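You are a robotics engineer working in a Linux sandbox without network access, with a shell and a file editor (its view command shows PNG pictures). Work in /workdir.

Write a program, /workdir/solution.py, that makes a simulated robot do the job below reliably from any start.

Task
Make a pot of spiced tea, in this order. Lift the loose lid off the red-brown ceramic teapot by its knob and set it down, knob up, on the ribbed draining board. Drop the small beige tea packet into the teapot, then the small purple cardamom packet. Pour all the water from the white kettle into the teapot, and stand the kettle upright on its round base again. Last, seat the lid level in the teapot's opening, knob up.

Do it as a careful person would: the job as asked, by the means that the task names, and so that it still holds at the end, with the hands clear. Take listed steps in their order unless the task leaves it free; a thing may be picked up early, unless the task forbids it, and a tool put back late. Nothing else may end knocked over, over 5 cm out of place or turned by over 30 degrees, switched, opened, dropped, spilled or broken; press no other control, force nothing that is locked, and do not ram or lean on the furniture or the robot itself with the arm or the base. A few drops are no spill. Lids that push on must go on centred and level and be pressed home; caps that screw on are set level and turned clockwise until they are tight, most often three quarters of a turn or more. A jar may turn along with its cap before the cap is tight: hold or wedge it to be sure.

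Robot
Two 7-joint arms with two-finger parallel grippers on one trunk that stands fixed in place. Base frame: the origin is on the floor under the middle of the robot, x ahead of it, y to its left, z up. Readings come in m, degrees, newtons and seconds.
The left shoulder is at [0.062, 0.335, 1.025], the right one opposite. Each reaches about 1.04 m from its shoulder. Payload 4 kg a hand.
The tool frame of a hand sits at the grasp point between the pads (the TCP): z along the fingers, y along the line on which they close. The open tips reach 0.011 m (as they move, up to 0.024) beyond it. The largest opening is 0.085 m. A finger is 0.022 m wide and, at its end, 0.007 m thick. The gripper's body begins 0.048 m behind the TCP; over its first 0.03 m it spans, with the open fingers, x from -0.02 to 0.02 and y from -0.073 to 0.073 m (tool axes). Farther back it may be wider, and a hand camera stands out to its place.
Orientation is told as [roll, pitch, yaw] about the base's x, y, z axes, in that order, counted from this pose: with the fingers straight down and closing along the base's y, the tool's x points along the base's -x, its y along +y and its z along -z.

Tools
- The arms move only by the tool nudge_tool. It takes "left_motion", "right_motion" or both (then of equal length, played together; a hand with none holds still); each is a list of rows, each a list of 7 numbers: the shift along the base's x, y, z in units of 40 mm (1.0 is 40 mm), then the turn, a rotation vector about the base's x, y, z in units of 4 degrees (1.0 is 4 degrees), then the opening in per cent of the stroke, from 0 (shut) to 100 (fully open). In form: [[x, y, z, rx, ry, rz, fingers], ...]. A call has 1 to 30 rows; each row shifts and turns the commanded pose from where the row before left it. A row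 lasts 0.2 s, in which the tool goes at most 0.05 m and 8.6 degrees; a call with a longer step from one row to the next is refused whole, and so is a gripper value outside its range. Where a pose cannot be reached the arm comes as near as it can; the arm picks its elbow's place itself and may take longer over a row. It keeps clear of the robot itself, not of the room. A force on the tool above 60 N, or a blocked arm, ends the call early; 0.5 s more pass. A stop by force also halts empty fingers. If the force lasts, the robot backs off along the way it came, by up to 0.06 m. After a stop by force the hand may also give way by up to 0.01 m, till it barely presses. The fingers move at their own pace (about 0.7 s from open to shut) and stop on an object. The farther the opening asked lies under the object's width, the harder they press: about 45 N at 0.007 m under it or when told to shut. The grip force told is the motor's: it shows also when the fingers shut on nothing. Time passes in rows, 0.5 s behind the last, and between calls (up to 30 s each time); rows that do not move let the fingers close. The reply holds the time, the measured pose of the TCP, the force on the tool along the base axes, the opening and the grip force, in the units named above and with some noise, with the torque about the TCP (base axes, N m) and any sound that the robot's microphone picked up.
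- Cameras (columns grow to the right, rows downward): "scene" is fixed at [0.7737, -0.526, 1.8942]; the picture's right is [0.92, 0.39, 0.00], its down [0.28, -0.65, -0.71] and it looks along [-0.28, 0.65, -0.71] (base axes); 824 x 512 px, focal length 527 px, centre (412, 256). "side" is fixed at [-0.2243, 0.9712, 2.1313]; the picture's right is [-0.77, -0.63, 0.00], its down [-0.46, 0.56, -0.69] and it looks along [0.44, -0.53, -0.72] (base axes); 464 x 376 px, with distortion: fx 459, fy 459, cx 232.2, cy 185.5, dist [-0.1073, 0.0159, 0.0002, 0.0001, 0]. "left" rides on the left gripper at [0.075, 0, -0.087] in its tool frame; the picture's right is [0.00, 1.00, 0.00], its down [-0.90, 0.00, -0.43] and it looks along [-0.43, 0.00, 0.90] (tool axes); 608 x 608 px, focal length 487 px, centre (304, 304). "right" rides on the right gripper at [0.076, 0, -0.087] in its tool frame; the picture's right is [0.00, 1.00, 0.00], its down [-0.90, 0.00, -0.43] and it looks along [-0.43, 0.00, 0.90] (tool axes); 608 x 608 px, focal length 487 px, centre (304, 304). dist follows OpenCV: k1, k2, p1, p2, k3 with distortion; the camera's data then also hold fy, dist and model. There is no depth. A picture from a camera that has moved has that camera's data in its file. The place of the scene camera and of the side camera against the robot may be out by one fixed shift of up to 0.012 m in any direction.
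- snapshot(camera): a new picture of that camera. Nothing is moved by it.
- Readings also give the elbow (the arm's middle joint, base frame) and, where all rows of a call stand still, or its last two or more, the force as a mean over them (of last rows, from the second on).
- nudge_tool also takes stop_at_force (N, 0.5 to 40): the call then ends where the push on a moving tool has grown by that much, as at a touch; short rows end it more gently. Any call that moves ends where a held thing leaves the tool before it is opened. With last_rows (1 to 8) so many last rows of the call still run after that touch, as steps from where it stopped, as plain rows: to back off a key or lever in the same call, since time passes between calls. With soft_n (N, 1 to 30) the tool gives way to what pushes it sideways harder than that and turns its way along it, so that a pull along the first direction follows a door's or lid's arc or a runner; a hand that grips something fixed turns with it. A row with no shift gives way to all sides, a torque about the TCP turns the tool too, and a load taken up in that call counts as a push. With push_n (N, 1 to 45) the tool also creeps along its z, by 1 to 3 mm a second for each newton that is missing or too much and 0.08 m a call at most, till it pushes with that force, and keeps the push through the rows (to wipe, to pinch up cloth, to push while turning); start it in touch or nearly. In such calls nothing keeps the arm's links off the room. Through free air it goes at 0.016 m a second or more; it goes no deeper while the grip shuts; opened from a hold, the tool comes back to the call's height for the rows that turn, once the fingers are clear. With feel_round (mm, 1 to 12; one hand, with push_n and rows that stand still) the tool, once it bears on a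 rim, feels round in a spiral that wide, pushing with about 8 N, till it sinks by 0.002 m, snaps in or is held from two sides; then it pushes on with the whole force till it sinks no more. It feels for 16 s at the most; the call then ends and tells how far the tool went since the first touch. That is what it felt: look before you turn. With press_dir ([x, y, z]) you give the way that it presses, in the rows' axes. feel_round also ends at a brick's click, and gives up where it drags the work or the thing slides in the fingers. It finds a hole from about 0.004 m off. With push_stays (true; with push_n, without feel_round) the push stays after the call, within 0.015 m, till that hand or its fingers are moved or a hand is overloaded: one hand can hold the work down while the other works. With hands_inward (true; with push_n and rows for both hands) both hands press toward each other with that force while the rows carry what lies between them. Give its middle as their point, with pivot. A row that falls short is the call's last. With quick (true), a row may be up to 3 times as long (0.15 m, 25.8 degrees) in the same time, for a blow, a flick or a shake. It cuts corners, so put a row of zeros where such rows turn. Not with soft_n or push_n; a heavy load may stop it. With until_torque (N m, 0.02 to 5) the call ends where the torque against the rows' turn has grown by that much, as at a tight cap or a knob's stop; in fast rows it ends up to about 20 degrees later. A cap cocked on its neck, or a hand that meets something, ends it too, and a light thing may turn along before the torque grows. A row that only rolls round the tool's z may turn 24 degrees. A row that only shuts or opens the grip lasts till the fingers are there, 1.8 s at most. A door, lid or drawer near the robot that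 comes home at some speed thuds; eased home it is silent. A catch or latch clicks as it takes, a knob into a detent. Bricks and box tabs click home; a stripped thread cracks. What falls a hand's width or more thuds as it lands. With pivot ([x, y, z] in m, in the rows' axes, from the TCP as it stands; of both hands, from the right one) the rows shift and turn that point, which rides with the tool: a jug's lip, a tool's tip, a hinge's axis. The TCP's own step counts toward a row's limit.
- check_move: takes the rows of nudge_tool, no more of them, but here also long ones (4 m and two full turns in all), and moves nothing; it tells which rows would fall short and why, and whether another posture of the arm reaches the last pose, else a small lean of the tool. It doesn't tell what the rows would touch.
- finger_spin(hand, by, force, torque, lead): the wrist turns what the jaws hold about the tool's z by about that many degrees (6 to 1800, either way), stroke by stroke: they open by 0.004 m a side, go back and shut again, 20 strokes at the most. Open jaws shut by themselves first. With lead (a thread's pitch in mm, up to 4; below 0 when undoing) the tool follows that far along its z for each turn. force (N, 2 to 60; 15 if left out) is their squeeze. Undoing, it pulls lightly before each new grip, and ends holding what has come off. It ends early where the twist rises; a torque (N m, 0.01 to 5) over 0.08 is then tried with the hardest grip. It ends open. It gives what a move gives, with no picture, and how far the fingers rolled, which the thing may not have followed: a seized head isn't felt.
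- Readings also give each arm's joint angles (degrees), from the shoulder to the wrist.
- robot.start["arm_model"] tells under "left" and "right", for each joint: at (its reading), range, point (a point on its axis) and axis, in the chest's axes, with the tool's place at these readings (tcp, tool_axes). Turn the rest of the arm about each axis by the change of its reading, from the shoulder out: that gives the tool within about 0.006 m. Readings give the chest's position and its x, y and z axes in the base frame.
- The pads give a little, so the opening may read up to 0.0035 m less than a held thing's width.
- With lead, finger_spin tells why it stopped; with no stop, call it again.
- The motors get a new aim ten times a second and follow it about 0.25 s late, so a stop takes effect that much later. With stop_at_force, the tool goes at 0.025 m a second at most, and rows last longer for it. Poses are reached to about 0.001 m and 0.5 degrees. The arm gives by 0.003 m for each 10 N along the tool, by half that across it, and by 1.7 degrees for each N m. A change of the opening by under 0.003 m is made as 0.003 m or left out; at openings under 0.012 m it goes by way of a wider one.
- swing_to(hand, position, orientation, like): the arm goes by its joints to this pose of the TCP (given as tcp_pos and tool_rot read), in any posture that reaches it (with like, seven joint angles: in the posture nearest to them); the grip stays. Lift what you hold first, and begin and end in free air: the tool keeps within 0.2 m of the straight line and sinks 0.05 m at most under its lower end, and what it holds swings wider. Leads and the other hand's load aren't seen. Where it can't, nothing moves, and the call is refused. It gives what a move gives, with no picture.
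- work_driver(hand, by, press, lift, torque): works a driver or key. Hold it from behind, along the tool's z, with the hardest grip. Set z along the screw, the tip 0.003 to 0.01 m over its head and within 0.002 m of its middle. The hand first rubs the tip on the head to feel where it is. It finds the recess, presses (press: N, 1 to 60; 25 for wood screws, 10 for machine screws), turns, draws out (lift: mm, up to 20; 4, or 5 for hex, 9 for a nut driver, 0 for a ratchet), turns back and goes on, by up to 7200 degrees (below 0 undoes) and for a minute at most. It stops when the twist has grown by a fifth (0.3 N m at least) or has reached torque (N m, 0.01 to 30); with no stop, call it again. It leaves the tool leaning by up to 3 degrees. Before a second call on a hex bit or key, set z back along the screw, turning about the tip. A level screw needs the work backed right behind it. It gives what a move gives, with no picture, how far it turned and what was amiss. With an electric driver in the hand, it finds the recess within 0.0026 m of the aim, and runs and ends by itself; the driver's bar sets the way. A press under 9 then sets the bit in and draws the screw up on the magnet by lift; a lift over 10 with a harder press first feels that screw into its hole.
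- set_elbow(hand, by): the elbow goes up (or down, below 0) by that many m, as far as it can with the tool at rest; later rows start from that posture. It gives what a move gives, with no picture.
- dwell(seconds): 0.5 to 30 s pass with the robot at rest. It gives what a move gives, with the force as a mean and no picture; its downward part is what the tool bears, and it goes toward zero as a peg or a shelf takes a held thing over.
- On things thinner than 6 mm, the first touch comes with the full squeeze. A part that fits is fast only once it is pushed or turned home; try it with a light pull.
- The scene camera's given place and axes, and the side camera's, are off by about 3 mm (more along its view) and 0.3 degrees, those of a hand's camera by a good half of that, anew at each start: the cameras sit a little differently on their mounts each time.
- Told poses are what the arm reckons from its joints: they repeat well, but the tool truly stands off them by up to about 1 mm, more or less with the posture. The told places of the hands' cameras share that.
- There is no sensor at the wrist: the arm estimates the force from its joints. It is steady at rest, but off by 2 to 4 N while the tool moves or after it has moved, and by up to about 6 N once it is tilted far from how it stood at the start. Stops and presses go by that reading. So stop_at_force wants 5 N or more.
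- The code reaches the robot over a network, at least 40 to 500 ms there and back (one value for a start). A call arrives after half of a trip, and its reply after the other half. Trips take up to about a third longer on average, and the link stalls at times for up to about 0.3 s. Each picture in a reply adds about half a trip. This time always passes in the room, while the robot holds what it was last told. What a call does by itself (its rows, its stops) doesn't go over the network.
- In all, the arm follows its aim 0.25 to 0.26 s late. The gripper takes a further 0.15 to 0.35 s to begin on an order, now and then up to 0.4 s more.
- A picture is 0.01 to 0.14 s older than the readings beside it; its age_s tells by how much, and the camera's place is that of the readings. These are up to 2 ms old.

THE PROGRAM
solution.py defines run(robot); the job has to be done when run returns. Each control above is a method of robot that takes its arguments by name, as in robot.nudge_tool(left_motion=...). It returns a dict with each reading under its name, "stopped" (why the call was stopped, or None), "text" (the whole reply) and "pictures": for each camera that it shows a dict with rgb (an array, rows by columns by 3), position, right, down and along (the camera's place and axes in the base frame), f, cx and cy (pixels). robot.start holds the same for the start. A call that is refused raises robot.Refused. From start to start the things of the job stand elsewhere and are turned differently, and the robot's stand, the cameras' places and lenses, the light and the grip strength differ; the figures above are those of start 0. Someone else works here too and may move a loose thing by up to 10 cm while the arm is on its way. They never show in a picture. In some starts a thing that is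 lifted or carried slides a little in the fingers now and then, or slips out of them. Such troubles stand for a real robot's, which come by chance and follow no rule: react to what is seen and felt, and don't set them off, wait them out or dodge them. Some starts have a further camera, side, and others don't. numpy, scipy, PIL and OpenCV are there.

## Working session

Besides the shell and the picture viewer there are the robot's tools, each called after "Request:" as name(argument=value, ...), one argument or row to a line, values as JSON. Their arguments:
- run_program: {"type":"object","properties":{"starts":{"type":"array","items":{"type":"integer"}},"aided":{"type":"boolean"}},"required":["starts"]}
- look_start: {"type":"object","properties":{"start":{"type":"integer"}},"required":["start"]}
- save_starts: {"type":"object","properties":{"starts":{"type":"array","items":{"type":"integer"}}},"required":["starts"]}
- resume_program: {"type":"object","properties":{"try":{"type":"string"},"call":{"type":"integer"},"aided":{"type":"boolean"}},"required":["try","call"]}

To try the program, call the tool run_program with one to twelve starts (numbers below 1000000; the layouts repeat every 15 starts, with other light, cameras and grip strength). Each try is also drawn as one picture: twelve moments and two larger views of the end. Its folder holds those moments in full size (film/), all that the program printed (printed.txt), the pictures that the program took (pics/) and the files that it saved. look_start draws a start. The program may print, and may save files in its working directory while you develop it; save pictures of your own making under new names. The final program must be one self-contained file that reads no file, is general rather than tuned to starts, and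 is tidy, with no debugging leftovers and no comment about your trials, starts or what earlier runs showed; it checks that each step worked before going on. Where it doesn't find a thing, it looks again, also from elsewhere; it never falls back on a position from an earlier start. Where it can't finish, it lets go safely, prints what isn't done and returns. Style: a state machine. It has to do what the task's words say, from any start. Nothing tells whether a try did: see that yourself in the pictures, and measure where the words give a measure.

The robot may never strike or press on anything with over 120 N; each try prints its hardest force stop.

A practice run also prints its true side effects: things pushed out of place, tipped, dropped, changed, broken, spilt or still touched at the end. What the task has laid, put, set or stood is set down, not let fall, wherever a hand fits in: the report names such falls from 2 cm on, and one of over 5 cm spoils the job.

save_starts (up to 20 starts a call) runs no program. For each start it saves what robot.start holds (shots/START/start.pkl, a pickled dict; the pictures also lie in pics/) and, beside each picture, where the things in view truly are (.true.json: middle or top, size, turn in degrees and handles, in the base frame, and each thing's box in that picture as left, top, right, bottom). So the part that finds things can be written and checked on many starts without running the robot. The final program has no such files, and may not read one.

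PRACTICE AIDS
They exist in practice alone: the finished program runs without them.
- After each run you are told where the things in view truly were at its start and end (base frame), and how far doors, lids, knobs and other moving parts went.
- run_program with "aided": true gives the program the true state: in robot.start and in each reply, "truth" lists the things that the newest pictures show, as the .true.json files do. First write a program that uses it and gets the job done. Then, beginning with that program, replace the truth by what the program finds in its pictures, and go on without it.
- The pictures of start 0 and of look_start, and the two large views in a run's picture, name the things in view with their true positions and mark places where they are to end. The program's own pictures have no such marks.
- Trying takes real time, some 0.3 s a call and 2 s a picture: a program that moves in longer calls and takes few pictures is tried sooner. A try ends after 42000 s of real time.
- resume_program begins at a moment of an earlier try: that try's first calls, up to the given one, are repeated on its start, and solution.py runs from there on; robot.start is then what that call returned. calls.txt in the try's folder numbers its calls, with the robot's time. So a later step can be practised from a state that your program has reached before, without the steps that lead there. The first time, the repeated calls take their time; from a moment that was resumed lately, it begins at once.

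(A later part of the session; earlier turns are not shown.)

View /workdir/v/b.png

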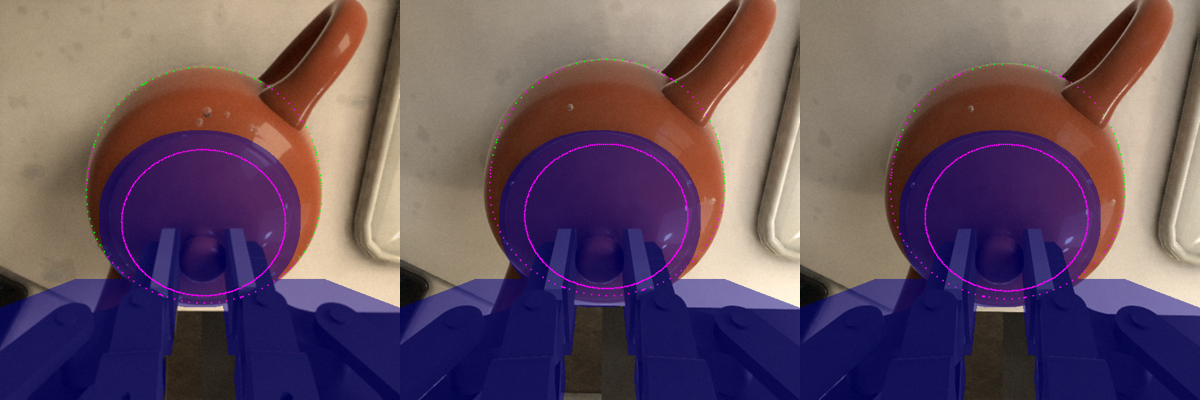

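```bash
cd /workdir && grep -n "def pot_stands_at" -A32 src/f_find.py && cat dev/t66.py && cat dev/chk.py && cat mk.sh && wc -l src/*.py
```

```text
68:def pot_stands_at(picture, pot):
69-    """Whether the teapot's outline is where it is expected; a part of it in view is enough."""
70-    fit = fit_outline([picture], [POT_BODY, POT_MOUTH], pot, (0.004, 0.004, 0.001, 0, 0, 0), (16, 10, 6, 4, 3))
71-    return fit.support > 0.45 and apart(fit.pose.place, pot.place) < 0.008
72-
73-
74-def pot_gloom(picture, pot):
75-    """How much less red light comes from the opening than from the shoulder: none with the lid on."""
76-    inside = picture.stencil(pot.point(ring(0.034, RIM))) & (picture.clear > 0)
77-    shoulder = picture.pixels(pot.point(ring(0.050, RIM - 0.010)))
78-    shoulder = shoulder[picture.shows(shoulder)]
79-    if inside.sum() < 20 or len(shoulder) < 8:
80-        return 0.0
81-    return np.median(picture.layers["hollow"][inside]) - np.median(picture.read(picture.layers["hollow"], shoulder))
82-
83-
84-def pot_is_open(picture, pot):
85-    return pot_gloom(picture, pot) > 0.27
86-
87-
88-def water_in_pot(picture, pot):
89-    """Seen from above, water mirrors the room, while the dry inside is almost black."""
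90-    return 0.27 < pot_gloom(picture, pot) < 1.13
91-
92-
93-def find_lid(picture):
94-    """The pose of the lid lying on the board or the counter, or None."""
95-    fits = [fit_outline([picture], [LID_DISC], upright(at_height(place, BOARD)), (0.02, 0.02, 0.006, 0, 0, 0))
96-            for place in red_discs(picture, BOARD + 0.012, 0.043)]
97-    fit = best_fit(fits, 0.65, 0.45)
98-    return fit and fit.pose
99-
100-
exec(open('dev/lib.py').read());exec(open('dev/pset.py').read())
out=[];ims=[]
for r in sorted(glob.glob('runs/025_*')+glob.glob('runs/031_*')):
    s=int(r.split('start')[-1]);T=true_pot({'truth':layout(s)});G=lid_seat(T).then(LID_GRIP)
    D=[loadp(f,.02) for f in sorted(glob.glob(r+'/pics/*left.png'))[-5:]]
    for d in D:
        if np.linalg.norm(d['p']-G.place)>.012: continue
        p=make(d);t=Pose(d['p'],d['R']);g=t.then(LID_GRIP.inverse())
        f=measure_held(p,[LID_DISC],g,t.place,(0.003,0.002,0.005,3,3,0));p.hide((f.pose if f.support>.6 else g).point(LID_DISC.points),8)
        f=fit_outline([p],[POT_BODY,POT_MOUTH],T,(0.004,0.004,0.001,0,0,0),(16,10,6,4,3))
        out.append(f"{s}:{f.support:.2f}/{f.seen:.2f}/{apart(f.pose.place,T.place)*1000:.0f}")
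        if s in(76,61): ims.append(Image.fromarray(draw(d,p,[POT_BODY,POT_MOUTH],f.pose)).resize((400,400)))
print(' '.join(out));mont(ims,'v/b.png',3)
exec(open('dev/lib.py').read());exec(open('dev/pset.py').read())
from PIL import ImageDraw
ims=[]
for r in sorted(glob.glob(f'runs/{sys.argv[1]}_*')):
    s=int(r.split('start')[-1]);T=true_pot({'truth':layout(s)});view=viewing(T.point([0,0,RIM]),.24,-90)
    D=[loadp(f) for f in sorted(glob.glob(r+'/pics/*left.png'))]
    I=[d for d in D if np.linalg.norm(d['p']-view.place)<.03 and np.linalg.norm(turn_between(d['R'],view.axes))<5]
    if len(I)<3: print(s,'only',len(I));continue
    print(s,'gloom',[round(float(pot_gloom(make(d),T)),2) for d in I])
    col=[]
    for d,z,h in((I[-2],RIM,110),(I[-1],RIM,200),(D[-1],RIM,170)):
        c=Picture(d).pixels(T.point([0,0,z]));im=cv2.resize(cv2.getRectSubPix(d['rgb'],(2*h,2*h),tuple(map(float,c))),(300,300),interpolation=cv2.INTER_AREA)
        col.append(((im/255)**.7*255).astype(np.uint8))
    im=Image.fromarray(np.vstack(col));ImageDraw.Draw(im).text((3,3),str(s),fill=(255,255,0));ims.append(im)
mont(ims,'v/a.png',6)
#!/bin/bash
# mk.sh final | dry | wet
cd /workdir; cat src/[a-z]_*.py > solution.py
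case $1 in dry) sed 's/__POURS__/False/' dev/hook.py >> solution.py;; wet) sed 's/__POURS__/True/' dev/hook.py >> solution.py;; esac
python3 -m py_compile solution.py
   87 src/a_base.py
   90 src/c_pic.py
  123 src/d_fit.py
   42 src/e_things.py
  224 src/f_find.py
  180 src/g_arm.py
   91 src/h_job.py
  497 src/i_job.py
 1334 total
```

```bash
cd /workdir && cat src/a_base.py src/c_pic.py src/d_fit.py src/e_things.py
```

```text
"""Makes a pot of spiced tea with the left arm.

Lengths are in metres and angles in degrees, in the robot's base frame unless said otherwise.
"""
from collections import Counter
from contextlib import suppress
from enum import Enum
from typing import NamedTuple, Optional

import cv2
import numpy as np
from scipy.ndimage import map_coordinates
from scipy.spatial.transform import Rotation

# ---------------------------------------------------------------------------- geometry

UP = np.array([0.0, 0.0, 1.0])
FINGERS_DOWN = np.diag([-1.0, 1.0, -1.0])


def unit(vector):
    return vector / np.linalg.norm(vector, axis=-1, keepdims=True)


def heading(azimuth):
    """Level unit vector."""
    return np.array([np.cos(np.radians(azimuth)), np.sin(np.radians(azimuth)), 0.0])


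def azimuth_of(vector):
    return float(np.degrees(np.arctan2(vector[1], vector[0])))


def wrapped(angle):
    return (angle + 180.0) % 360.0 - 180.0


def apart(a, b):
    """Distance seen from above."""
    return np.linalg.norm(np.asarray(a)[..., :2] - np.asarray(b)[..., :2], axis=-1)


def at_height(point, z):
    return np.array([point[0], point[1], z])


def turn(*vector):
    """Rotation matrix of a rotation vector."""
    return Rotation.from_rotvec(vector, degrees=True).as_matrix()


def turn_between(a, b):
    """Rotation vector that takes the axes a to the axes b."""
    return Rotation.from_matrix(b @ a.T).as_rotvec(degrees=True)


class Pose(NamedTuple):
    """A place and a set of axes (the matrix's columns)."""
    place: np.ndarray
    axes: np.ndarray

    def point(self, local):
        return self.place + np.asarray(local) @ self.axes.T

    def local(self, point):
        return (np.asarray(point) - self.place) @ self.axes

    def then(self, other):
        """The pose `other`, which is given relative to this one."""
        return Pose(self.point(other.place), self.axes @ other.axes)

    def inverse(self):
        return Pose(-self.place @ self.axes, self.axes.T)

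    def shifted(self, shift):
        return Pose(self.place + shift, self.axes)

    def backed(self, distance):
        """Drawn back along its own z."""
        return self.shifted(-distance * self.axes[:, 2])


def hand_axes(azimuth, lean=0.0):
    """Fingers down, the camera on the side of `azimuth`; `lean` swings the tips that way."""
    return turn(0, 0, azimuth + 180) @ turn(0, lean, 0) @ FINGERS_DOWN


# ---------------------------------------------------------------------------- pictures


class Picture:
    """A camera's picture with its geometry and its colours."""

    def __init__(self, data):
        self.eye = np.array(data["position"], float)
        self.axes = np.array([data["right"], data["down"], data["along"]], float).T
        self.focal = np.array([data["f"], data.get("fy", data["f"])], float)
        self.centre = np.array([data["cx"], data["cy"]], float) - 0.5
        self.distortion = data.get("dist", (0.0, 0.0))[:2]
        rgb = cv2.GaussianBlur(np.asarray(data["rgb"], np.float32), (0, 0), 0.9)
        grey = rgb.mean(axis=2)
        self.size = np.array(grey.shape[::-1])
        self.clear = np.ones(grey.shape, np.uint8)

        # Colours are log ratios against the pale surroundings, which takes out light and cast.
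        logs = np.log(rgb + 4.0)
        tint = logs[..., :2] - logs[..., 1:]
        pale = (grey >= 0.8 * np.percentile(grey, 70)) & (np.abs(tint).max(axis=2) < 0.35)
        if pale.any():
            tint -= np.median(tint[pale], axis=0)
        white = np.median(grey[pale]) if pale.any() else grey.max()
        red, yellow = tint[..., 0], tint[..., 1]
        light = np.log((grey + 8.0) / (white + 8.0))
        self.masks = {
            "red": (red > 0.42) & (yellow > 0.0) & (rgb[..., 0] > 12),
            "purple": (red > 0.15) & (yellow < -0.3) & (light > -2.3),
            "beige": (yellow > 0.0) & (red < 0.27) & (red < yellow + 0.05) & (light > -0.5),
            "beige in the pot": (yellow > 0.2) & (red < yellow + 0.1),
            "purple in the pot": (red > 0.1) & (yellow < -0.12),
        }
        self.layers = {
            "light": light,
            "dark": -light,
            "hollow": -np.log(rgb[..., 0] + 8.0),
            "red": 1.7 * np.clip(red - 0.03, 0.0, 0.29) * np.clip(1 + 4 * yellow, 0.0, 1.0),
            "purple": 1.7 * np.clip(-yellow - 0.03, 0.0, 0.29),
            "beige": 2 * np.clip(yellow + red / 2 + 0.05, 0.0, 0.3) * np.clip(2.5 - 5 * red, 0.0, 1.0),
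        }

    def _stretch(self, plane):
        square = (plane ** 2).sum(axis=-1, keepdims=True)
        return 1 + self.distortion[0] * square + self.distortion[1] * square ** 2

    def pixels(self, points):
        seen = (np.asarray(points) - self.eye) @ self.axes
        plane = seen[..., :2] / np.maximum(seen[..., 2:], 1e-3)
        return self.centre + self.focal * plane * self._stretch(np.clip(plane, -1.5, 1.5))

    def rays(self, pixels):
        plane = bent = (np.asarray(pixels, float) - self.centre) / self.focal
        for _ in range(6):
            plane = bent / self._stretch(plane)
        return unit(np.concatenate([plane, np.ones_like(plane[..., :1])], axis=-1) @ self.axes.T)

    def on_level(self, pixels, z):
        """Where the pixels' rays meet the height z."""
        rays = self.rays(pixels)
        return self.eye + rays * (z - self.eye[2]) / np.minimum(rays[..., 2:], -1e-3)

    def read(self, layer, pixels, outside=0.0):
        return map_coordinates(layer, [pixels[..., 1], pixels[..., 0]], np.float32, 1, cval=outside)

    def shows(self, pixels):
        return self.read(self.clear, pixels) > 0.5

    def stencil(self, points, margin=0):
        """The pixels that a convex thing covers."""
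        covered = np.zeros_like(self.clear)
        corners = np.clip(self.pixels(points), -9999, 9999).round().astype(np.int32)
        cv2.fillConvexPoly(covered, cv2.convexHull(corners), 1)
        return cv2.dilate(covered, np.ones((2 * margin + 1,) * 2, np.uint8)) > 0

    def hide(self, points, margin=5):
        """Leaves out of account what a convex thing covers."""
        self.clear[self.stencil(points, margin)] = 0

    def mask(self, colour, grain=3):
        found = (self.masks[colour] & (self.clear > 0)).astype(np.uint8)
        return cv2.morphologyEx(found, cv2.MORPH_OPEN, np.ones((grain, grain), np.uint8))

    def flat_view(self, layer, plane, half, step):
        """A layer as it lies on a plane, and the place of each of its cells."""
        ticks = np.arange(-half, half, step)
        places = plane.point(np.stack(np.meshgrid(ticks, ticks, [0.0], indexing="ij"), axis=-1)[:, :, 0])
        return self.read(layer, self.pixels(places)), places


# ---------------------------------------------------------------------------- outline fitting


def ring(radius, z, first=0.0, last=360.0, count=61):
    angles = np.radians(np.linspace(first, last, count))
    return np.stack([radius * np.cos(angles), radius * np.sin(angles), np.full(count, z)], axis=1)


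def lathed(*profile):
    """Points on a round body with this profile of (radius, height)."""
    return np.vstack([ring(radius, z) for radius, z in profile])


def box(xs, ys, zs):
    return np.array([(x, y, z) for x in xs for y in ys for z in zs], float)


def spaced(line, count):
    """Evenly spread points on a line of corners, and its direction at each."""
    lengths = np.concatenate([[0.0], np.cumsum(np.linalg.norm(np.diff(line, axis=0), axis=1))])
    marks = (np.arange(count) + 0.5) / count * lengths[-1]
    before = np.searchsorted(lengths, marks) - 1
    directions = unit(line[before + 1] - line[before])
    return line[before] + directions * (marks - lengths[before])[:, None], directions


class Solid(NamedTuple):
    """A convex part that has more of `layer` than what lies behind it (None: any contrast)."""
    points: np.ndarray
    layer: Optional[str]
    count: int = 80

    def outline(self, eye):
        """Points of the outline as seen from `eye`, and the outward direction at each."""
        ahead = unit(self.points.mean(axis=0) - eye)
        across = unit(np.cross(ahead, np.eye(3)[np.abs(ahead).argmin()]))
        seen = (self.points - eye) @ np.column_stack([across, np.cross(ahead, across), ahead])
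        flat = 1000 * seen[:, :2] / np.maximum(seen[:, 2:], 1e-3)
        corners = cv2.convexHull(flat.astype(np.float32), returnPoints=False)[:, 0]
        points, directions = spaced(self.points[np.append(corners, corners[0])], self.count)
        return points, unit(np.cross(directions, points - eye))


class Tube(NamedTuple):
    """A bent round bar, given by its centre line."""
    points: np.ndarray
    radius: float
    layer: Optional[str]
    count: int = 40

    def outline(self, eye):
        centres, directions = spaced(self.points, self.count)
        outward = unit(np.cross(directions, centres - eye))
        return (np.vstack([centres + self.radius * outward, centres - self.radius * outward]),
                np.vstack([outward, -outward]))


class Fit(NamedTuple):
    pose: Pose
    support: float  # share of the outline in view that has an edge on it
    seen: float     # share of the outline that is in view


def outline_in(picture, part, pose):
    """A part's outline: its points in the thing's frame, their pixels and the outward normals."""
    points, outward = part.outline(pose.local(picture.eye))
    pixels = picture.pixels(pose.point(points))
    return points, pixels, unit(picture.pixels(pose.point(points + 1e-4 * outward)) - pixels)


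def find_edges(picture, part, pixels, normals, reach):
    """The clearest edge along each normal: how many pixels out it lies, and whether there is one."""
    steps = np.arange(-reach - 2.0, reach + 2.5)
    samples = pixels[:, None] + normals[:, None] * steps[:, None]
    along = normals[:, None, ::-1] * (1, -1)
    layer = picture.layers[part.layer or "light"]
    profile = np.mean([picture.read(layer, samples + k * along, np.nan) for k in (-1.5, 0, 1.5)], axis=0)
    profile[~picture.shows(samples)] = np.nan
    fall = np.nan_to_num(profile[:, :-2] - profile[:, 2:])
    fall = fall if part.layer else np.abs(fall)
    rows = np.arange(len(fall))
    peaks = (fall[:, 1:-1] >= fall[:, :-2]) & (fall[:, 1:-1] >= fall[:, 2:])
    nearness = 1 - 0.5 * (steps[2:-2] / reach) ** 2
    best = (np.minimum(fall[:, 1:-1], 0.3) * nearness * peaks).argmax(axis=1)
    left, top, right = (fall[rows, best + k] for k in range(3))
    between = (left - right) / np.minimum(2 * (left - 2 * top + right), -1e-6)
    return steps[2 + best] + np.clip(between, -0.5, 0.5), (top > 0.04) & peaks[rows, best]


def varied(pose, change):
    """The pose shifted along and turned about its own axes."""
    return pose.then(Pose(change[:3], turn(*change[3:])))


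def fit_outline(pictures, parts, guess, slack, reaches=(24, 16, 10, 6, 4, 3)):
    """Moves a thing's model from `guess` until its outline lies on the pictures' edges.

    `slack` is how far the guess may be out, along and about the thing's own axes.
    """
    slack, amounts = np.array(slack, float), np.zeros(6)
    for reach in reaches:
        pose = varied(guess, amounts * slack)
        probes = [varied(guess, (amounts + 0.01 * step) * slack) for step in np.eye(6)]
        slopes, gaps, shown = [], [], []
        for picture in pictures:
            for part in parts:
                points, pixels, normals = outline_in(picture, part, pose)
                gap, found = find_edges(picture, part, pixels, normals, reach)
                moved = np.array([picture.pixels(probe.point(points)) for probe in probes]) - pixels
                slopes.append(((moved * normals).sum(axis=2).T / 0.01)[found])
                gaps.append(gap[found])
                shown.append(picture.shows(pixels))
        slopes, gaps, shown = np.vstack(slopes), np.concatenate(gaps), np.concatenate(shown)
        step = np.zeros(6)
        for scale in np.geomspace(reach, max(1.0, reach / 6), 6):
            weights = 0.1 / (1 + ((gaps - slopes @ step) / scale) ** 2) ** 2
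            weighted = slopes.T * weights
            step = np.linalg.solve(weighted @ slopes + np.eye(6), weighted @ gaps - amounts)
        amounts += step
    on_edge = (np.abs(gaps - slopes @ step) < 2.0).sum()
    return Fit(varied(guess, amounts * slack), on_edge / max(shown.sum(), 1), shown.mean())


# ---------------------------------------------------------------------------- the things

COUNTER = 0.910
BOARD = COUNTER + 0.008
RIB_PITCH = 0.024

# Teapot: origin under its middle, x toward the spout.
RIM = 0.119
POT_BODY = Solid(lathed((0.051, 0.010), (0.061, 0.025), (0.069, 0.042), (0.070, 0.056), (0.0695, 0.068),
                        (0.0665, 0.081), (0.062, 0.096), (0.053, 0.107), (0.045, 0.116)), "red", 120)
POT_MOUTH = Solid(ring(0.038, RIM), "hollow", 300)
POT_SPOUT = np.array([[0.082, 0, 0.062], [0.100, 0, 0.080], [0.112, 0, 0.097], [0.125, 0, 0.112]])
POT_HANDLE = np.array([[-0.085, 0, 0.097], [-0.100, 0, 0.095], [-0.112, 0, 0.083], [-0.116, 0, 0.065]])

# Lid: origin under the middle of the flange that goes into the teapot.
LID_FLANGE = 0.010
LID_DISC = Solid(lathed((0.043, 0.0106), (0.040, 0.0135), (0.020, 0.022)), "red")
LID_RIM = Solid(ring(0.043, 0.0106), None)
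LID_KNOB = Solid(lathed((0.008, 0.031), (0.010, 0.035), (0.008, 0.039)), None, 30)

# Packets: origin in the middle, x along the short side.
PACKET_SIDES = (0.050, 0.058)
PACKET_THICKNESS = 0.014
PACKET = np.vstack([box((-0.025, 0.025), (-0.0255, 0.0255), (-0.005, 0.005)),
                    box((-0.0215, 0.0215), (-0.029, 0.029), (-0.005, 0.005))])

# Kettle: origin under its middle, x toward the handle.
KETTLE_SEAT = COUNTER + 0.016
KETTLE_LIP = np.array([-0.081, 0.0, 0.194])
KETTLE_BODY = Solid(lathed((0.0808, 0.0055), (0.060, 0.200), (0.058, 0.202), (0.0345, 0.209)), None, 120)
KETTLE_HANDLE = Tube(np.array([
    [0.066, 0, 0.1775], [0.087, 0, 0.1795], [0.0965, 0, 0.180], [0.107, 0, 0.1775], [0.1165, 0, 0.1695],
    [0.122, 0, 0.158], [0.125, 0, 0.1145], [0.127, 0, 0.073], [0.124, 0, 0.0595], [0.1165, 0, 0.0485],
    [0.105, 0, 0.043], [0.085, 0, 0.0375]]), 0.012, None, 50)
KETTLE_GAUGE = Solid(np.vstack([ring(0.0768, 0.033, -112, -92, 4), ring(0.0655, 0.143, -112, -92, 4)]), "dark", 60)
KETTLE_SWITCH = Solid(box((0.099, 0.1235), (-0.012, 0.012), (0.020, 0.025)) @ turn(0, 0, -60).T, "dark", 24)
KETTLE = (KETTLE_BODY, KETTLE_HANDLE, KETTLE_GAUGE, KETTLE_SWITCH)
HANDLE_BAR = np.array([0.1227, 0.0, 0.142])
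HANDLE_CLOSE_UP = (KETTLE_HANDLE._replace(points=KETTLE_HANDLE.points[:6], count=60),
                   KETTLE_HANDLE._replace(points=KETTLE_HANDLE.points[5:11], count=45))
```

```bash
cd /workdir && cat src/f_find.py src/g_arm.py src/h_job.py
```

```text
# ---------------------------------------------------------------------------- finding them


def upright(place, azimuth=0.0):
    return Pose(np.asarray(place, float), turn(0, 0, azimuth))


def level_in_view(picture, z):
    return upright(picture.on_level(picture.centre, z))


def best_fit(fits, support, seen):
    """The best of the fits, if it is good enough."""
    good = [fit for fit in fits if fit.support >= support and fit.seen >= seen]
    return max(good, key=lambda fit: fit.support * fit.seen ** 0.5, default=None)


def red_discs(picture, z, radius, step=0.003):
    """The likeliest places for a red round thing of this size at this height."""
    signed = np.where(picture.mask("red"), 1.0, -1.0 * (picture.layers["light"] > -1.3)) * picture.clear
    view, places = picture.flat_view(signed, level_in_view(picture, z), 0.5, step)
    ticks = np.arange(-round(1.45 * radius / step), round(1.45 * radius / step) + 1) * step / radius
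    distance = np.hypot(*np.meshgrid(ticks, ticks))
    inside, around = distance < 1.0, (distance > 1.0) & (distance < 1.45)
    score = cv2.filter2D(view, -1, inside / inside.sum() - around / around.sum())
    found = []
    while len(found) < 3 and score.max() > 0.45:
        found.append(places[np.unravel_index(score.argmax(), score.shape)])
        score[apart(places, found[-1]) < radius] = 0.0
    return found


def spout_axis(picture, place):
    """Azimuth of the teapot's spout, or of its handle, or None if neither shows."""
    body = picture.stencil(place + POT_BODY.points, 1)
    signed = (2.0 * picture.mask("red") - 1.0) * picture.clear * ~body
    azimuths = np.arange(0.0, 360.0, 3.0)
    arms = np.vstack([POT_SPOUT, POT_HANDLE])
    scores = np.array([picture.read(signed, picture.pixels(upright(place, a).point(arms))).sum() for a in azimuths])
    scores = scores + np.roll(scores, 1) + np.roll(scores, -1)
    return azimuths[scores.argmax()] if scores.max() > 6 else None


def fit_pot(picture, guess):
    """Fits the teapot's body and, if the lid is off, its mouth as well."""
    slack = (0.02, 0.02, 0.001, 0, 0, 0)
    body = fit_outline([picture], [POT_BODY], upright(guess), slack)
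    if body.support < 0.35 or not pot_is_open(picture, body.pose):
        return body
    whole = fit_outline([picture], [POT_BODY, POT_MOUTH], body.pose, slack, (16, 10, 6, 4, 3))
    return body._replace(pose=whole.pose, support=max(body.support, whole.support - 0.15))


def find_pot(picture, expected=None):
    """The teapot's pose, or None."""
    guesses = [at_height(place, COUNTER) for place in red_discs(picture, COUNTER + 0.06, 0.07)]
    guesses += [] if expected is None else [expected.place]
    fit = best_fit([fit_pot(picture, guess) for guess in guesses], 0.45, 0.3)
    if fit is None:
        return None
    place = at_height(fit.pose.place, COUNTER)
    azimuth = spout_axis(picture, place)
    if azimuth is None:
        return Pose(place, np.eye(3) if expected is None else expected.axes)
    return upright(place, azimuth)


def pot_stands_at(picture, pot):
    """Whether the teapot's outline is where it is expected; a part of it in view is enough."""
    fit = fit_outline([picture], [POT_BODY, POT_MOUTH], pot, (0.004, 0.004, 0.001, 0, 0, 0), (16, 10, 6, 4, 3))
    return fit.support > 0.45 and apart(fit.pose.place, pot.place) < 0.008


def pot_gloom(picture, pot):
    """How much less red light comes from the opening than from the shoulder: none with the lid on."""
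    inside = picture.stencil(pot.point(ring(0.034, RIM))) & (picture.clear > 0)
    shoulder = picture.pixels(pot.point(ring(0.050, RIM - 0.010)))
    shoulder = shoulder[picture.shows(shoulder)]
    if inside.sum() < 20 or len(shoulder) < 8:
        return 0.0
    return np.median(picture.layers["hollow"][inside]) - np.median(picture.read(picture.layers["hollow"], shoulder))


def pot_is_open(picture, pot):
    return pot_gloom(picture, pot) > 0.27


def water_in_pot(picture, pot):
    """Seen from above, water mirrors the room, while the dry inside is almost black."""
    return 0.27 < pot_gloom(picture, pot) < 1.13


def find_lid(picture):
    """The pose of the lid lying on the board or the counter, or None."""
    fits = [fit_outline([picture], [LID_DISC], upright(at_height(place, BOARD)), (0.02, 0.02, 0.006, 0, 0, 0))
            for place in red_discs(picture, BOARD + 0.012, 0.043)]
    fit = best_fit(fits, 0.65, 0.45)
    return fit and fit.pose


def lid_seat(pot):
    return upright(pot.point([0, 0, RIM - LID_FLANGE]))


def find_lid_on_pot(picture, pot):
    """The pose of the lid in the teapot's opening, or None."""
    if pot_is_open(picture, pot):
        return None
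    fit = fit_outline([picture], [LID_RIM, LID_KNOB], lid_seat(pot), (0.003, 0.003, 0.001, 1, 1, 0), (10, 6, 4, 3))
    return fit.pose if fit.support > 0.5 else None


def coloured_patches(picture, colour, step=0.003):
    """The likeliest poses for a packet, each with how much both its ends stand out from label and surroundings."""
    top = level_in_view(picture, BOARD + PACKET_THICKNESS)
    tinted = picture.layers[colour] * picture.clear
    around, places = picture.flat_view(tinted, top, 0.45, step)
    face = picture.flat_view(tinted * picture.masks[colour], top, 0.45, step)[0]
    ticks = np.arange(-18, 19) * step
    azimuths, scores = np.arange(0, 180, 15), []
    for azimuth in azimuths:
        x, y, _ = (box(ticks, ticks, [0.0]) @ turn(0, 0, azimuth)).T.reshape(3, len(ticks), len(ticks))
        ends = [(abs(x) < 0.023) & (abs(y - middle) < 0.008) for middle in (-0.019, 0.019)]
        label = (abs(x) < 0.023) & (abs(y) < 0.006)
        rest = label | (abs(np.maximum(abs(x) + 0.004, abs(y)) - 0.036) < 0.004)
        scores.append(np.minimum(*(cv2.filter2D(face, -1, end / end.sum()) for end in ends))
                      - cv2.filter2D(around, -1, rest / rest.sum()))
    scores, found = np.array(scores), []
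    while len(found) < 3 and scores.max() > 0.08:
        best, *cell = np.unravel_index(scores.argmax(), scores.shape)
        place = places[tuple(cell)] - PACKET_THICKNESS / 2 * UP
        found.append((upright(place, azimuths[best]), scores.max()))
        scores[:, apart(places, place) < 0.05] = 0.0
    return found


def find_packet(picture, colour):
    """The pose of a packet lying on the board or the counter, or None."""
    packet, best = None, 0.06
    for guess, contrast in coloured_patches(picture, colour):
        fit = fit_outline([picture], [Solid(PACKET, colour)], guess, (0.01, 0.01, 0.004, 0, 0, 15))
        merit = contrast * fit.support * fit.seen
        if fit.support > 0.58 and fit.seen > 0.6 and merit > best:
            packet, best = fit.pose, merit
    return packet


def packet_in_pot(picture, pot, colour):
    inside = picture.stencil(pot.point(ring(0.034, RIM)))
    return picture.mask(colour + " in the pot", 7)[inside].sum() > 0.03 * inside.sum()


def find_ribs(picture, step=0.002):
    """The ribbed area's corners, or None: ribs are stripes of one direction and pitch."""
    plane = level_in_view(picture, BOARD)
    plain = picture.clear * ~(picture.masks["red"] | picture.masks["purple"]) * (picture.layers["light"] > -1.0)
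    shade, places = picture.flat_view(picture.layers["light"], plane, 0.32, step)
    known = picture.flat_view(plain, plane, 0.32, step)[0]
    ripple = known * (shade - blurred(shade * known, 4) / (blurred(known, 4) + 1e-3))
    ripple = np.clip(ripple, -0.15, 0.15)
    rates = np.stack(np.meshgrid(*[np.fft.fftfreq(len(ripple), step)] * 2, indexing="ij"), axis=-1)
    likely = np.abs(np.linalg.norm(rates, axis=-1) - 1 / RIB_PITCH) < 0.25 / RIB_PITCH
    rate = rates.reshape(-1, 2)[(np.abs(np.fft.fft2(ripple)) * likely).argmax()]
    phase = 2 * np.pi * places[..., :2] @ rate
    strength = np.hypot(*(blurred(ripple * wave(phase), 0.7 * RIB_PITCH / step) for wave in (np.cos, np.sin)))
    ribbed = (strength > max(0.45 * np.percentile(strength, 96), 0.01)).astype(np.uint8)
    ribbed = cv2.morphologyEx(ribbed, cv2.MORPH_OPEN, np.ones((25, 25), np.uint8))
    contours = cv2.findContours(ribbed, cv2.RETR_EXTERNAL, cv2.CHAIN_APPROX_SIMPLE)[0]
    if not contours:
        return None
    cells = max(contours, key=cv2.contourArea)[:, 0]
    corners = cv2.convexHull(places[cells[:, 1], cells[:, 0], :2].astype(np.float32))
    return corners if cv2.contourArea(corners) > 0.03 else None


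def blurred(layer, cells):
    return cv2.GaussianBlur(layer.astype(np.float32), (0, 0), cells)


def depth_within(corners, point):
    """How far a point lies inside an outline, seen from above; negative outside."""
    return cv2.pointPolygonTest(corners, (float(point[0]), float(point[1])), True)


def search_kettle(picture):
    """The likeliest poses of a kettle on its base: where its outline meets the most edges."""
    smooth = blurred(picture.layers["light"], 1.5)
    slope = np.stack(np.gradient(smooth)[::-1], axis=-1)
    normals = np.array([heading(a)[:2] for a in np.arange(0, 360, 22.5)])
    falls = np.array([cv2.dilate(np.clip(-slope @ n - 0.7 * np.abs(slope @ (n[::-1] * (1, -1))), 0, 0.04),
                                 np.ones((7, 7))) * picture.clear for n in normals])
    falls = np.pad(falls, ((0, 0), (1, 1), (1, 1)))
    shifts = box(*[np.arange(-0.03, 0.031, 0.0075)] * 2, [0.0])
    middle = at_height(picture.on_level(picture.centre, KETTLE_SEAT + 0.09), KETTLE_SEAT)
    found = []
    for place in middle + box(*[np.arange(-3, 4) * 0.0675] * 2, [0.0]):
        for azimuth in range(0, 360, 12):
            pose, score = upright(place, azimuth), 0.0
            for part in KETTLE:
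                points, _, outward = outline_in(picture, part, pose)
                ways = (outward[::2] @ normals.T).argmax(axis=1)
                pixels = picture.pixels(pose.point(points[::2]) + shifts[:, None]).round().astype(int)
                columns, rows = (np.clip(pixels, -1, picture.size) + 1).transpose(2, 0, 1)
                fall, rise = falls[ways, rows, columns], falls[ways - 8, rows, columns]
                score = score + (rise if part.layer == "dark" else np.maximum(fall, rise)).sum(axis=1)
            found.append((score.max(), pose.shifted(shifts[score.argmax()])))
    return [pose for _, pose in sorted(found, key=lambda entry: -entry[0])[:4]]


def find_kettle(pictures, guesses, lean=0.0):
    """The pose of the kettle standing on its base, leaning by `lean` at most, or None."""
    slack = (0.015, 0.015, 0.0015 + 0.001 * lean, lean, lean, 8)
    fit = best_fit([fit_outline(pictures, KETTLE, guess, slack) for guess in guesses], 0.55, 0.25)
    return fit and fit.pose


def measure_held(picture, parts, guess, pivot, slack):
    """Fits a held thing that may have slid along and turned about the grip at `pivot`."""
    about = Pose(guess.local(pivot), np.eye(3))
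    parts = [part._replace(points=about.local(part.points)) for part in parts]
    fit = fit_outline([picture], parts, guess.then(about), slack, (40, 28, 18, 12, 8, 5, 3))
    return fit._replace(pose=fit.pose.then(about.inverse()))


# ---------------------------------------------------------------------------- the arm

SHOULDER = np.array([0.062, 0.335, 1.025])
WRIST_BEHIND = 0.309
STROKE = 0.085
CAMERA = np.array([0.075, 0.0, -0.087])
ABOVE_FINGERS = np.array([-0.235, 0.0, 0.972])  # the camera's line of sight that the fingers leave free
LEVEL_HAND_POSTURE = [-36, 19, -39, 107, 95, 33, -101]
TRAVEL_HEIGHT = COUNTER + 0.25


class Setback(Exception):
    """A step did not work."""


def tip_reach(width):
    """How far the finger tips stand beyond the TCP at this opening."""
    return 0.024 - 0.057 * (1 - np.sqrt(1 - (width / 0.114 - 0.1045) ** 2))


def finger_pads(width):
    """The dark pads and the pale plates that carry them, in the tool's frame."""
    tip, parts = tip_reach(width) - 0.0013, []
    corner = ring(0.0048, 0.0, 0, 90, 5)[:, :2] + (0.0059, tip - 0.0048)
    face = np.vstack([corner, [(0.0107, tip - 0.037)]])
    for side in (1, -1):
        front, back, outside = side * (width / 2 + np.array([0.0, 0.0016, 0.0068]))
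        parts.append(Solid(np.vstack([box((x, -x), (front, back), [z]) for x, z in face]), "dark", 60))
        parts.append(Solid(box([0.0107], (back, outside), (tip - 0.037, tip - 0.0024)), "light", 50))
    return parts


def finger_blocks(width):
    """Each finger and its knuckle as convex blocks, in the tool's frame."""
    tip, half = tip_reach(width), width / 2
    finger = box((-0.012, 0.012), (half, half + 0.009), (tip, tip - 0.04))
    knuckle = np.vstack([box((-0.019, 0.019), (half + 0.002, half + 0.022), [tip - 0.044]),
                         box((-0.02, 0.02), (0.012, 0.073), [-0.051])])
    return [block * (1, side, 1) for block in (finger, knuckle) for side in (1, -1)]


def wrist_distance(pose):
    return np.linalg.norm(pose.backed(WRIST_BEHIND).place - SHOULDER)


def within_reach(pose):
    return 0.27 < wrist_distance(pose) < 0.715


def drawn_in(pose):
    """The pose, shifted level toward the shoulder until the arm reaches it."""
    inward = unit(at_height(SHOULDER - pose.backed(WRIST_BEHIND).place, 0.0))
    for distance in np.arange(0.0, 0.2, 0.01):
        if wrist_distance(pose.shifted(distance * inward)) < 0.71:
            break
    return pose.shifted(distance * inward)


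def overhead(pose):
    return drawn_in(Pose(at_height(pose.place, max(pose.place[2], TRAVEL_HEIGHT)), pose.axes))


def elbow_up_posture(pose):
    """Rough joint angles for a pose with the fingers more or less down."""
    bearing = azimuth_of(pose.backed(WRIST_BEHIND).place - SHOULDER)
    roll = wrapped(bearing - azimuth_of(pose.axes[:, 1]) - 90.0)
    return [-bearing, 20, 0, 90, 0, 70, roll]


def viewing(target, distance, azimuth=0.0, lean=15.0):
    """The hand's pose for a clear picture of `target`."""
    axes = hand_axes(azimuth, lean)
    return Pose(target - axes @ (CAMERA + distance * ABOVE_FINGERS), axes)


class Arm:
    """The left arm, its gripper and the cameras."""

    def __init__(self, robot):
        self.robot = robot
        self.camera_shift = np.zeros(3)
        self.fixed_cameras = [name for name in ("scene", "side") if name in robot.start["pictures"]]
        self._note(robot.start)
        self.opening = min(self.width, STROKE)

    def _note(self, reply):
        axes = Rotation.from_euler("xyz", reply["left_tool_rot"], degrees=True).as_matrix() @ FINGERS_DOWN
        self.pose = Pose(np.array(reply["left_tcp_pos"], float), axes)
        self.width = reply["left_width"]
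        self.grip_force = reply["left_grip_force"]

    def _call(self, control, **arguments):
        try:
            reply = getattr(self.robot, control)(**arguments)
        except self.robot.Refused as refusal:
            raise Setback(f"{control} was refused: {refusal}") from refusal
        if "left_tcp_pos" in reply:
            self._note(reply)
        for line in reply.get("text", "").splitlines():
            if "leant on" in line:
                print(f"Contact during {control}: {line}")
        return reply

    def _nudge(self, stops, **options):
        """One row to each stop; returns why the call was stopped, or None."""
        rows = [[*(b.place - a.place) / 0.04, *turn_between(a.axes, b.axes) / 4, 100 * self.opening / STROKE]
                for a, b in zip([self.pose, *stops], stops)]
        return self._call("nudge_tool", left_motion=np.array(rows).tolist(), **options)["stopped"]

    def _stops(self, poses, pace, spin):
        stops = []
        for a, b in zip([self.pose, *poses], poses):
            shift, rotation = b.place - a.place, turn_between(a.axes, b.axes)
            count = int(max(np.linalg.norm(shift) / pace, np.linalg.norm(rotation) / spin) + 0.999) or 1
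            stops += [Pose(a.place + share * shift, turn(*share * rotation) @ a.axes)
                      for share in np.arange(1, count + 1) / count]
        return stops

    def _expect(self, pose, stopped):
        if stopped:
            raise Setback(stopped)
        if np.linalg.norm(self.pose.place - pose.place) > 0.008 or \
                np.linalg.norm(turn_between(self.pose.axes, pose.axes)) > 4:
            raise Setback("the arm fell short of a pose")

    def move(self, *poses, pace=0.03, spin=7.0):
        """Goes through the poses on straight lines, by at most `pace` and `spin` a row."""
        stops = self._stops(poses, pace, spin)
        for first in range(0, len(stops), 30):
            batch = stops[first:first + 30]
            self._expect(batch[-1], self._nudge(batch))

    def feel(self, pose, force, pace=0.002):
        """Creeps toward a pose until it meets that force; returns the distance left."""
        self._nudge(self._stops([pose], pace, 2.0)[:30], stop_at_force=force)
        return np.linalg.norm(self.pose.place - pose.place)

    def rise(self):
        if self.pose.place[2] < TRAVEL_HEIGHT - 0.02:
            self.move(overhead(self.pose))

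    def travel(self, pose, posture=None):
        """Rises above the things on the counter, swings over by the joints and comes down to the pose."""
        self.rise()
        high = overhead(pose)
        orientation = Rotation.from_matrix(high.axes @ FINGERS_DOWN).as_euler("xyz", degrees=True)
        reply = self._call("swing_to", hand="left", position=high.place.tolist(), orientation=orientation.tolist(),
                           like=[float(angle) for angle in posture or elbow_up_posture(high)])
        self._expect(high, reply["stopped"])
        if high.place[2] > pose.place[2]:
            self.move(drawn_in(pose))

    def grip(self, opening):
        self.opening = float(np.clip(opening, 0.0, STROKE))
        self._nudge([self.pose])

    def dwell(self, seconds):
        self._call("dwell", seconds=seconds)

    def picture(self, camera="left"):
        picture = Picture(self._call("snapshot", camera=camera)["pictures"][camera])
        if camera == "left":
            picture.eye += self.pose.axes @ self.camera_shift
        return picture

    def look(self):
        """A picture from the hand with the fingers left out."""
        picture = self.picture()
        for block in finger_blocks(self.width):
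            picture.hide(self.pose.point(block))
        return picture

    def calibrate(self):
        """Finds how the hand's camera sits on its mount from where it sees the open fingers."""
        fit = fit_outline([self.picture()], finger_pads(self.width), self.pose, (0.003, 0.003, 0.003, 0, 0, 0))
        if fit.support > 0.7:
            self.camera_shift -= self.pose.local(fit.pose.place)
        return fit.support > 0.7


# ---------------------------------------------------------------------------- grips and paths

LID_GRIP = Pose(np.array([0.0, 0.0, 0.0495]), hand_axes(0))
PACKET_LEAN = 25.0
DROP_TILT = 60.0  # steep enough for the opening, flat enough not to land on its edge
HANDLE_GRIP = Pose(HANDLE_BAR, turn(0, -3, 0) @ hand_axes(90, 66)).backed(-0.005)

# Tilt of the kettle, height of its lip over the rim, and how far the lip stays short of the middle.
POUR_PATH = np.array([(15, 0.235, 0.040), (30, 0.170, 0.030), (45, 0.115, 0.020), (55, 0.080, 0.016),
                      (60, 0.068, 0.015), (70, 0.035, 0.014), (80, 0.013, 0.013), (90, 0.005, 0.012),
                      (108, 0.005, 0.008)])

# The tilts between two looks at the hold, and the turn for each row.
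POUR_STAGES = (((30, 45, 50), 4.0), ((55, 60), 1.5), ((60, 63, 66, 69), 0.61), ((72, 75, 78), 0.61),
               ((81, 84), 0.61), ((87, 90), 0.61), ((93, 96), 0.61), ((99, 102, 105, 108), 0.61))

OVERVIEWS = {
    "counter": viewing(np.array([0.48, 0.42, COUNTER]), 0.48, 0, 35),
    "board": viewing(np.array([0.62, 0.08, COUNTER]), 0.51, 0, 38),
    "near board": viewing(np.array([0.42, 0.15, COUNTER]), 0.45, 0, 22),
    "board by the sink": viewing(np.array([0.46, -0.03, COUNTER]), 0.43, -15, 24),
    "far board": viewing(np.array([0.66, 0.11, COUNTER]), 0.43, 0, 30),
    "far counter": viewing(np.array([0.55, 0.55, COUNTER]), 0.50, 35, 38),
    "near counter": viewing(np.array([0.30, 0.45, COUNTER]), 0.42, 0, 12),
}
WALL_VIEWS = [viewing(np.array([0.48, 0.42, 1.33]), 0.0, azimuth, 72) for azimuth in (40, 60, 20)]


def packet_grip(packet, level, azimuth):
    """The tool's pose on a packet, from the side nearest to `azimuth`, and the packet's width there."""
    short_side = azimuth_of(packet.axes[:, 0])
    quarters = round(wrapped(azimuth - short_side) / 90)
    azimuth, width = short_side + 90 * quarters, PACKET_SIDES[1 - quarters % 2]
    tips = at_height(packet.place, level + 0.0066) - 0.006 * heading(azimuth)
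    return Pose(tips, hand_axes(azimuth, PACKET_LEAN)).backed(tip_reach(width)), width


def dipping(mouth, hold, depth):
    """The tool's pose that tilts the held packet and dips its lower edge into the middle of `mouth`."""
    face = hold.axes[:, 2]
    axes = hand_axes(-90, np.degrees(np.arctan2(face[0], -face[2])) - DROP_TILT)
    corners = hold.point(PACKET) @ axes.T
    middle = (corners.min(axis=0) + corners.max(axis=0)) / 2
    return Pose(mouth - at_height(middle, corners[:, 2].min() + depth), axes)


def hand_flanks(width):
    """Points on the outer sides of the open hand, in the tool's frame."""
    flank = spaced(np.array([[0, width / 2 + 0.017, 0.02], [0, width / 2 + 0.025, -0.03], [0, 0.073, -0.05],
                             [-0.02, 0.073, -0.08], [-0.04, 0.03, -0.16]]), 16)[0]
    return np.vstack([flank, flank * (1, -1, 1)])


def likely_holds(width):
    """Ways in which the kettle may hang in the hand: slid, twisted, and sagging so that it parts the jaws."""
    sag = np.clip(1600 * (width - 0.0226), 0.0, 12.0)
    twists = ((0, -sag, 0), (-5, -sag, 4), (-5, -sag, -4), (0, 0, 0), (-6, 0, 2), (-7, 0, -3))
    holds = [HANDLE_GRIP.inverse().then(Pose(HANDLE_BAR - turn(*twist) @ HANDLE_BAR, turn(*twist))) for twist in twists]
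    return [hold.shifted([-0.002, 0.001, slide]) for hold in holds for slide in (-0.012, -0.006, 0.0, 0.006, 0.012)]


def pouring(pot, azimuth, tilt):
    """The kettle's pose when it is tilted toward `azimuth` with its lip over the teapot."""
    height, short = (np.interp(tilt, POUR_PATH[:, 0], POUR_PATH[:, column]) for column in (1, 2))
    axes = turn(0, 0, azimuth + 180) @ turn(0, -tilt, 0)
    return Pose(pot.point([0, 0, RIM + height]) - short * heading(azimuth) - axes @ KETTLE_LIP, axes)


def pouring_side(pot):
    """The direction in which to pour: easy for the arm, and not over the teapot's spout."""
    def awkwardness(azimuth):
        distances = [wrist_distance(pouring(pot, azimuth, tilt).then(HANDLE_GRIP)) for tilt in POUR_PATH[:, 0]]
        off_spout = abs(wrapped(2 * (azimuth - azimuth_of(pot.axes[:, 0])))) / 2
        return abs(azimuth - 62) + 1.5 * max(0, 15 - off_spout) + 1000 * max(0, 0.30 - min(distances))
    return min(range(20, 95, 5), key=awkwardness)


def way_out(seat):
    """Poses that take the kettle from its base toward the robot, under the cupboard and past the toaster."""
    homeward = unit(at_height(-seat.place, 0.0))
    return [seat.shifted(out * homeward + up * UP) for out, up in ((0.0, 0.055), (0.13, 0.13), (0.24, 0.175))]


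def resting(seat, hold):
    """The kettle's pose on its base, turned so that the hand misses the toaster even if the hold has twisted."""
    first, now = (seat.then(grip).axes[:, 2] for grip in (HANDLE_GRIP, hold.inverse()))
    flatter = np.degrees(np.arcsin(now[2]) - np.arcsin(first[2]))
    nearer = wrapped(azimuth_of(now) - azimuth_of(first))
    return seat.then(upright(np.zeros(3), -np.clip(flatter + nearer, 0.0, 18.0)))
```

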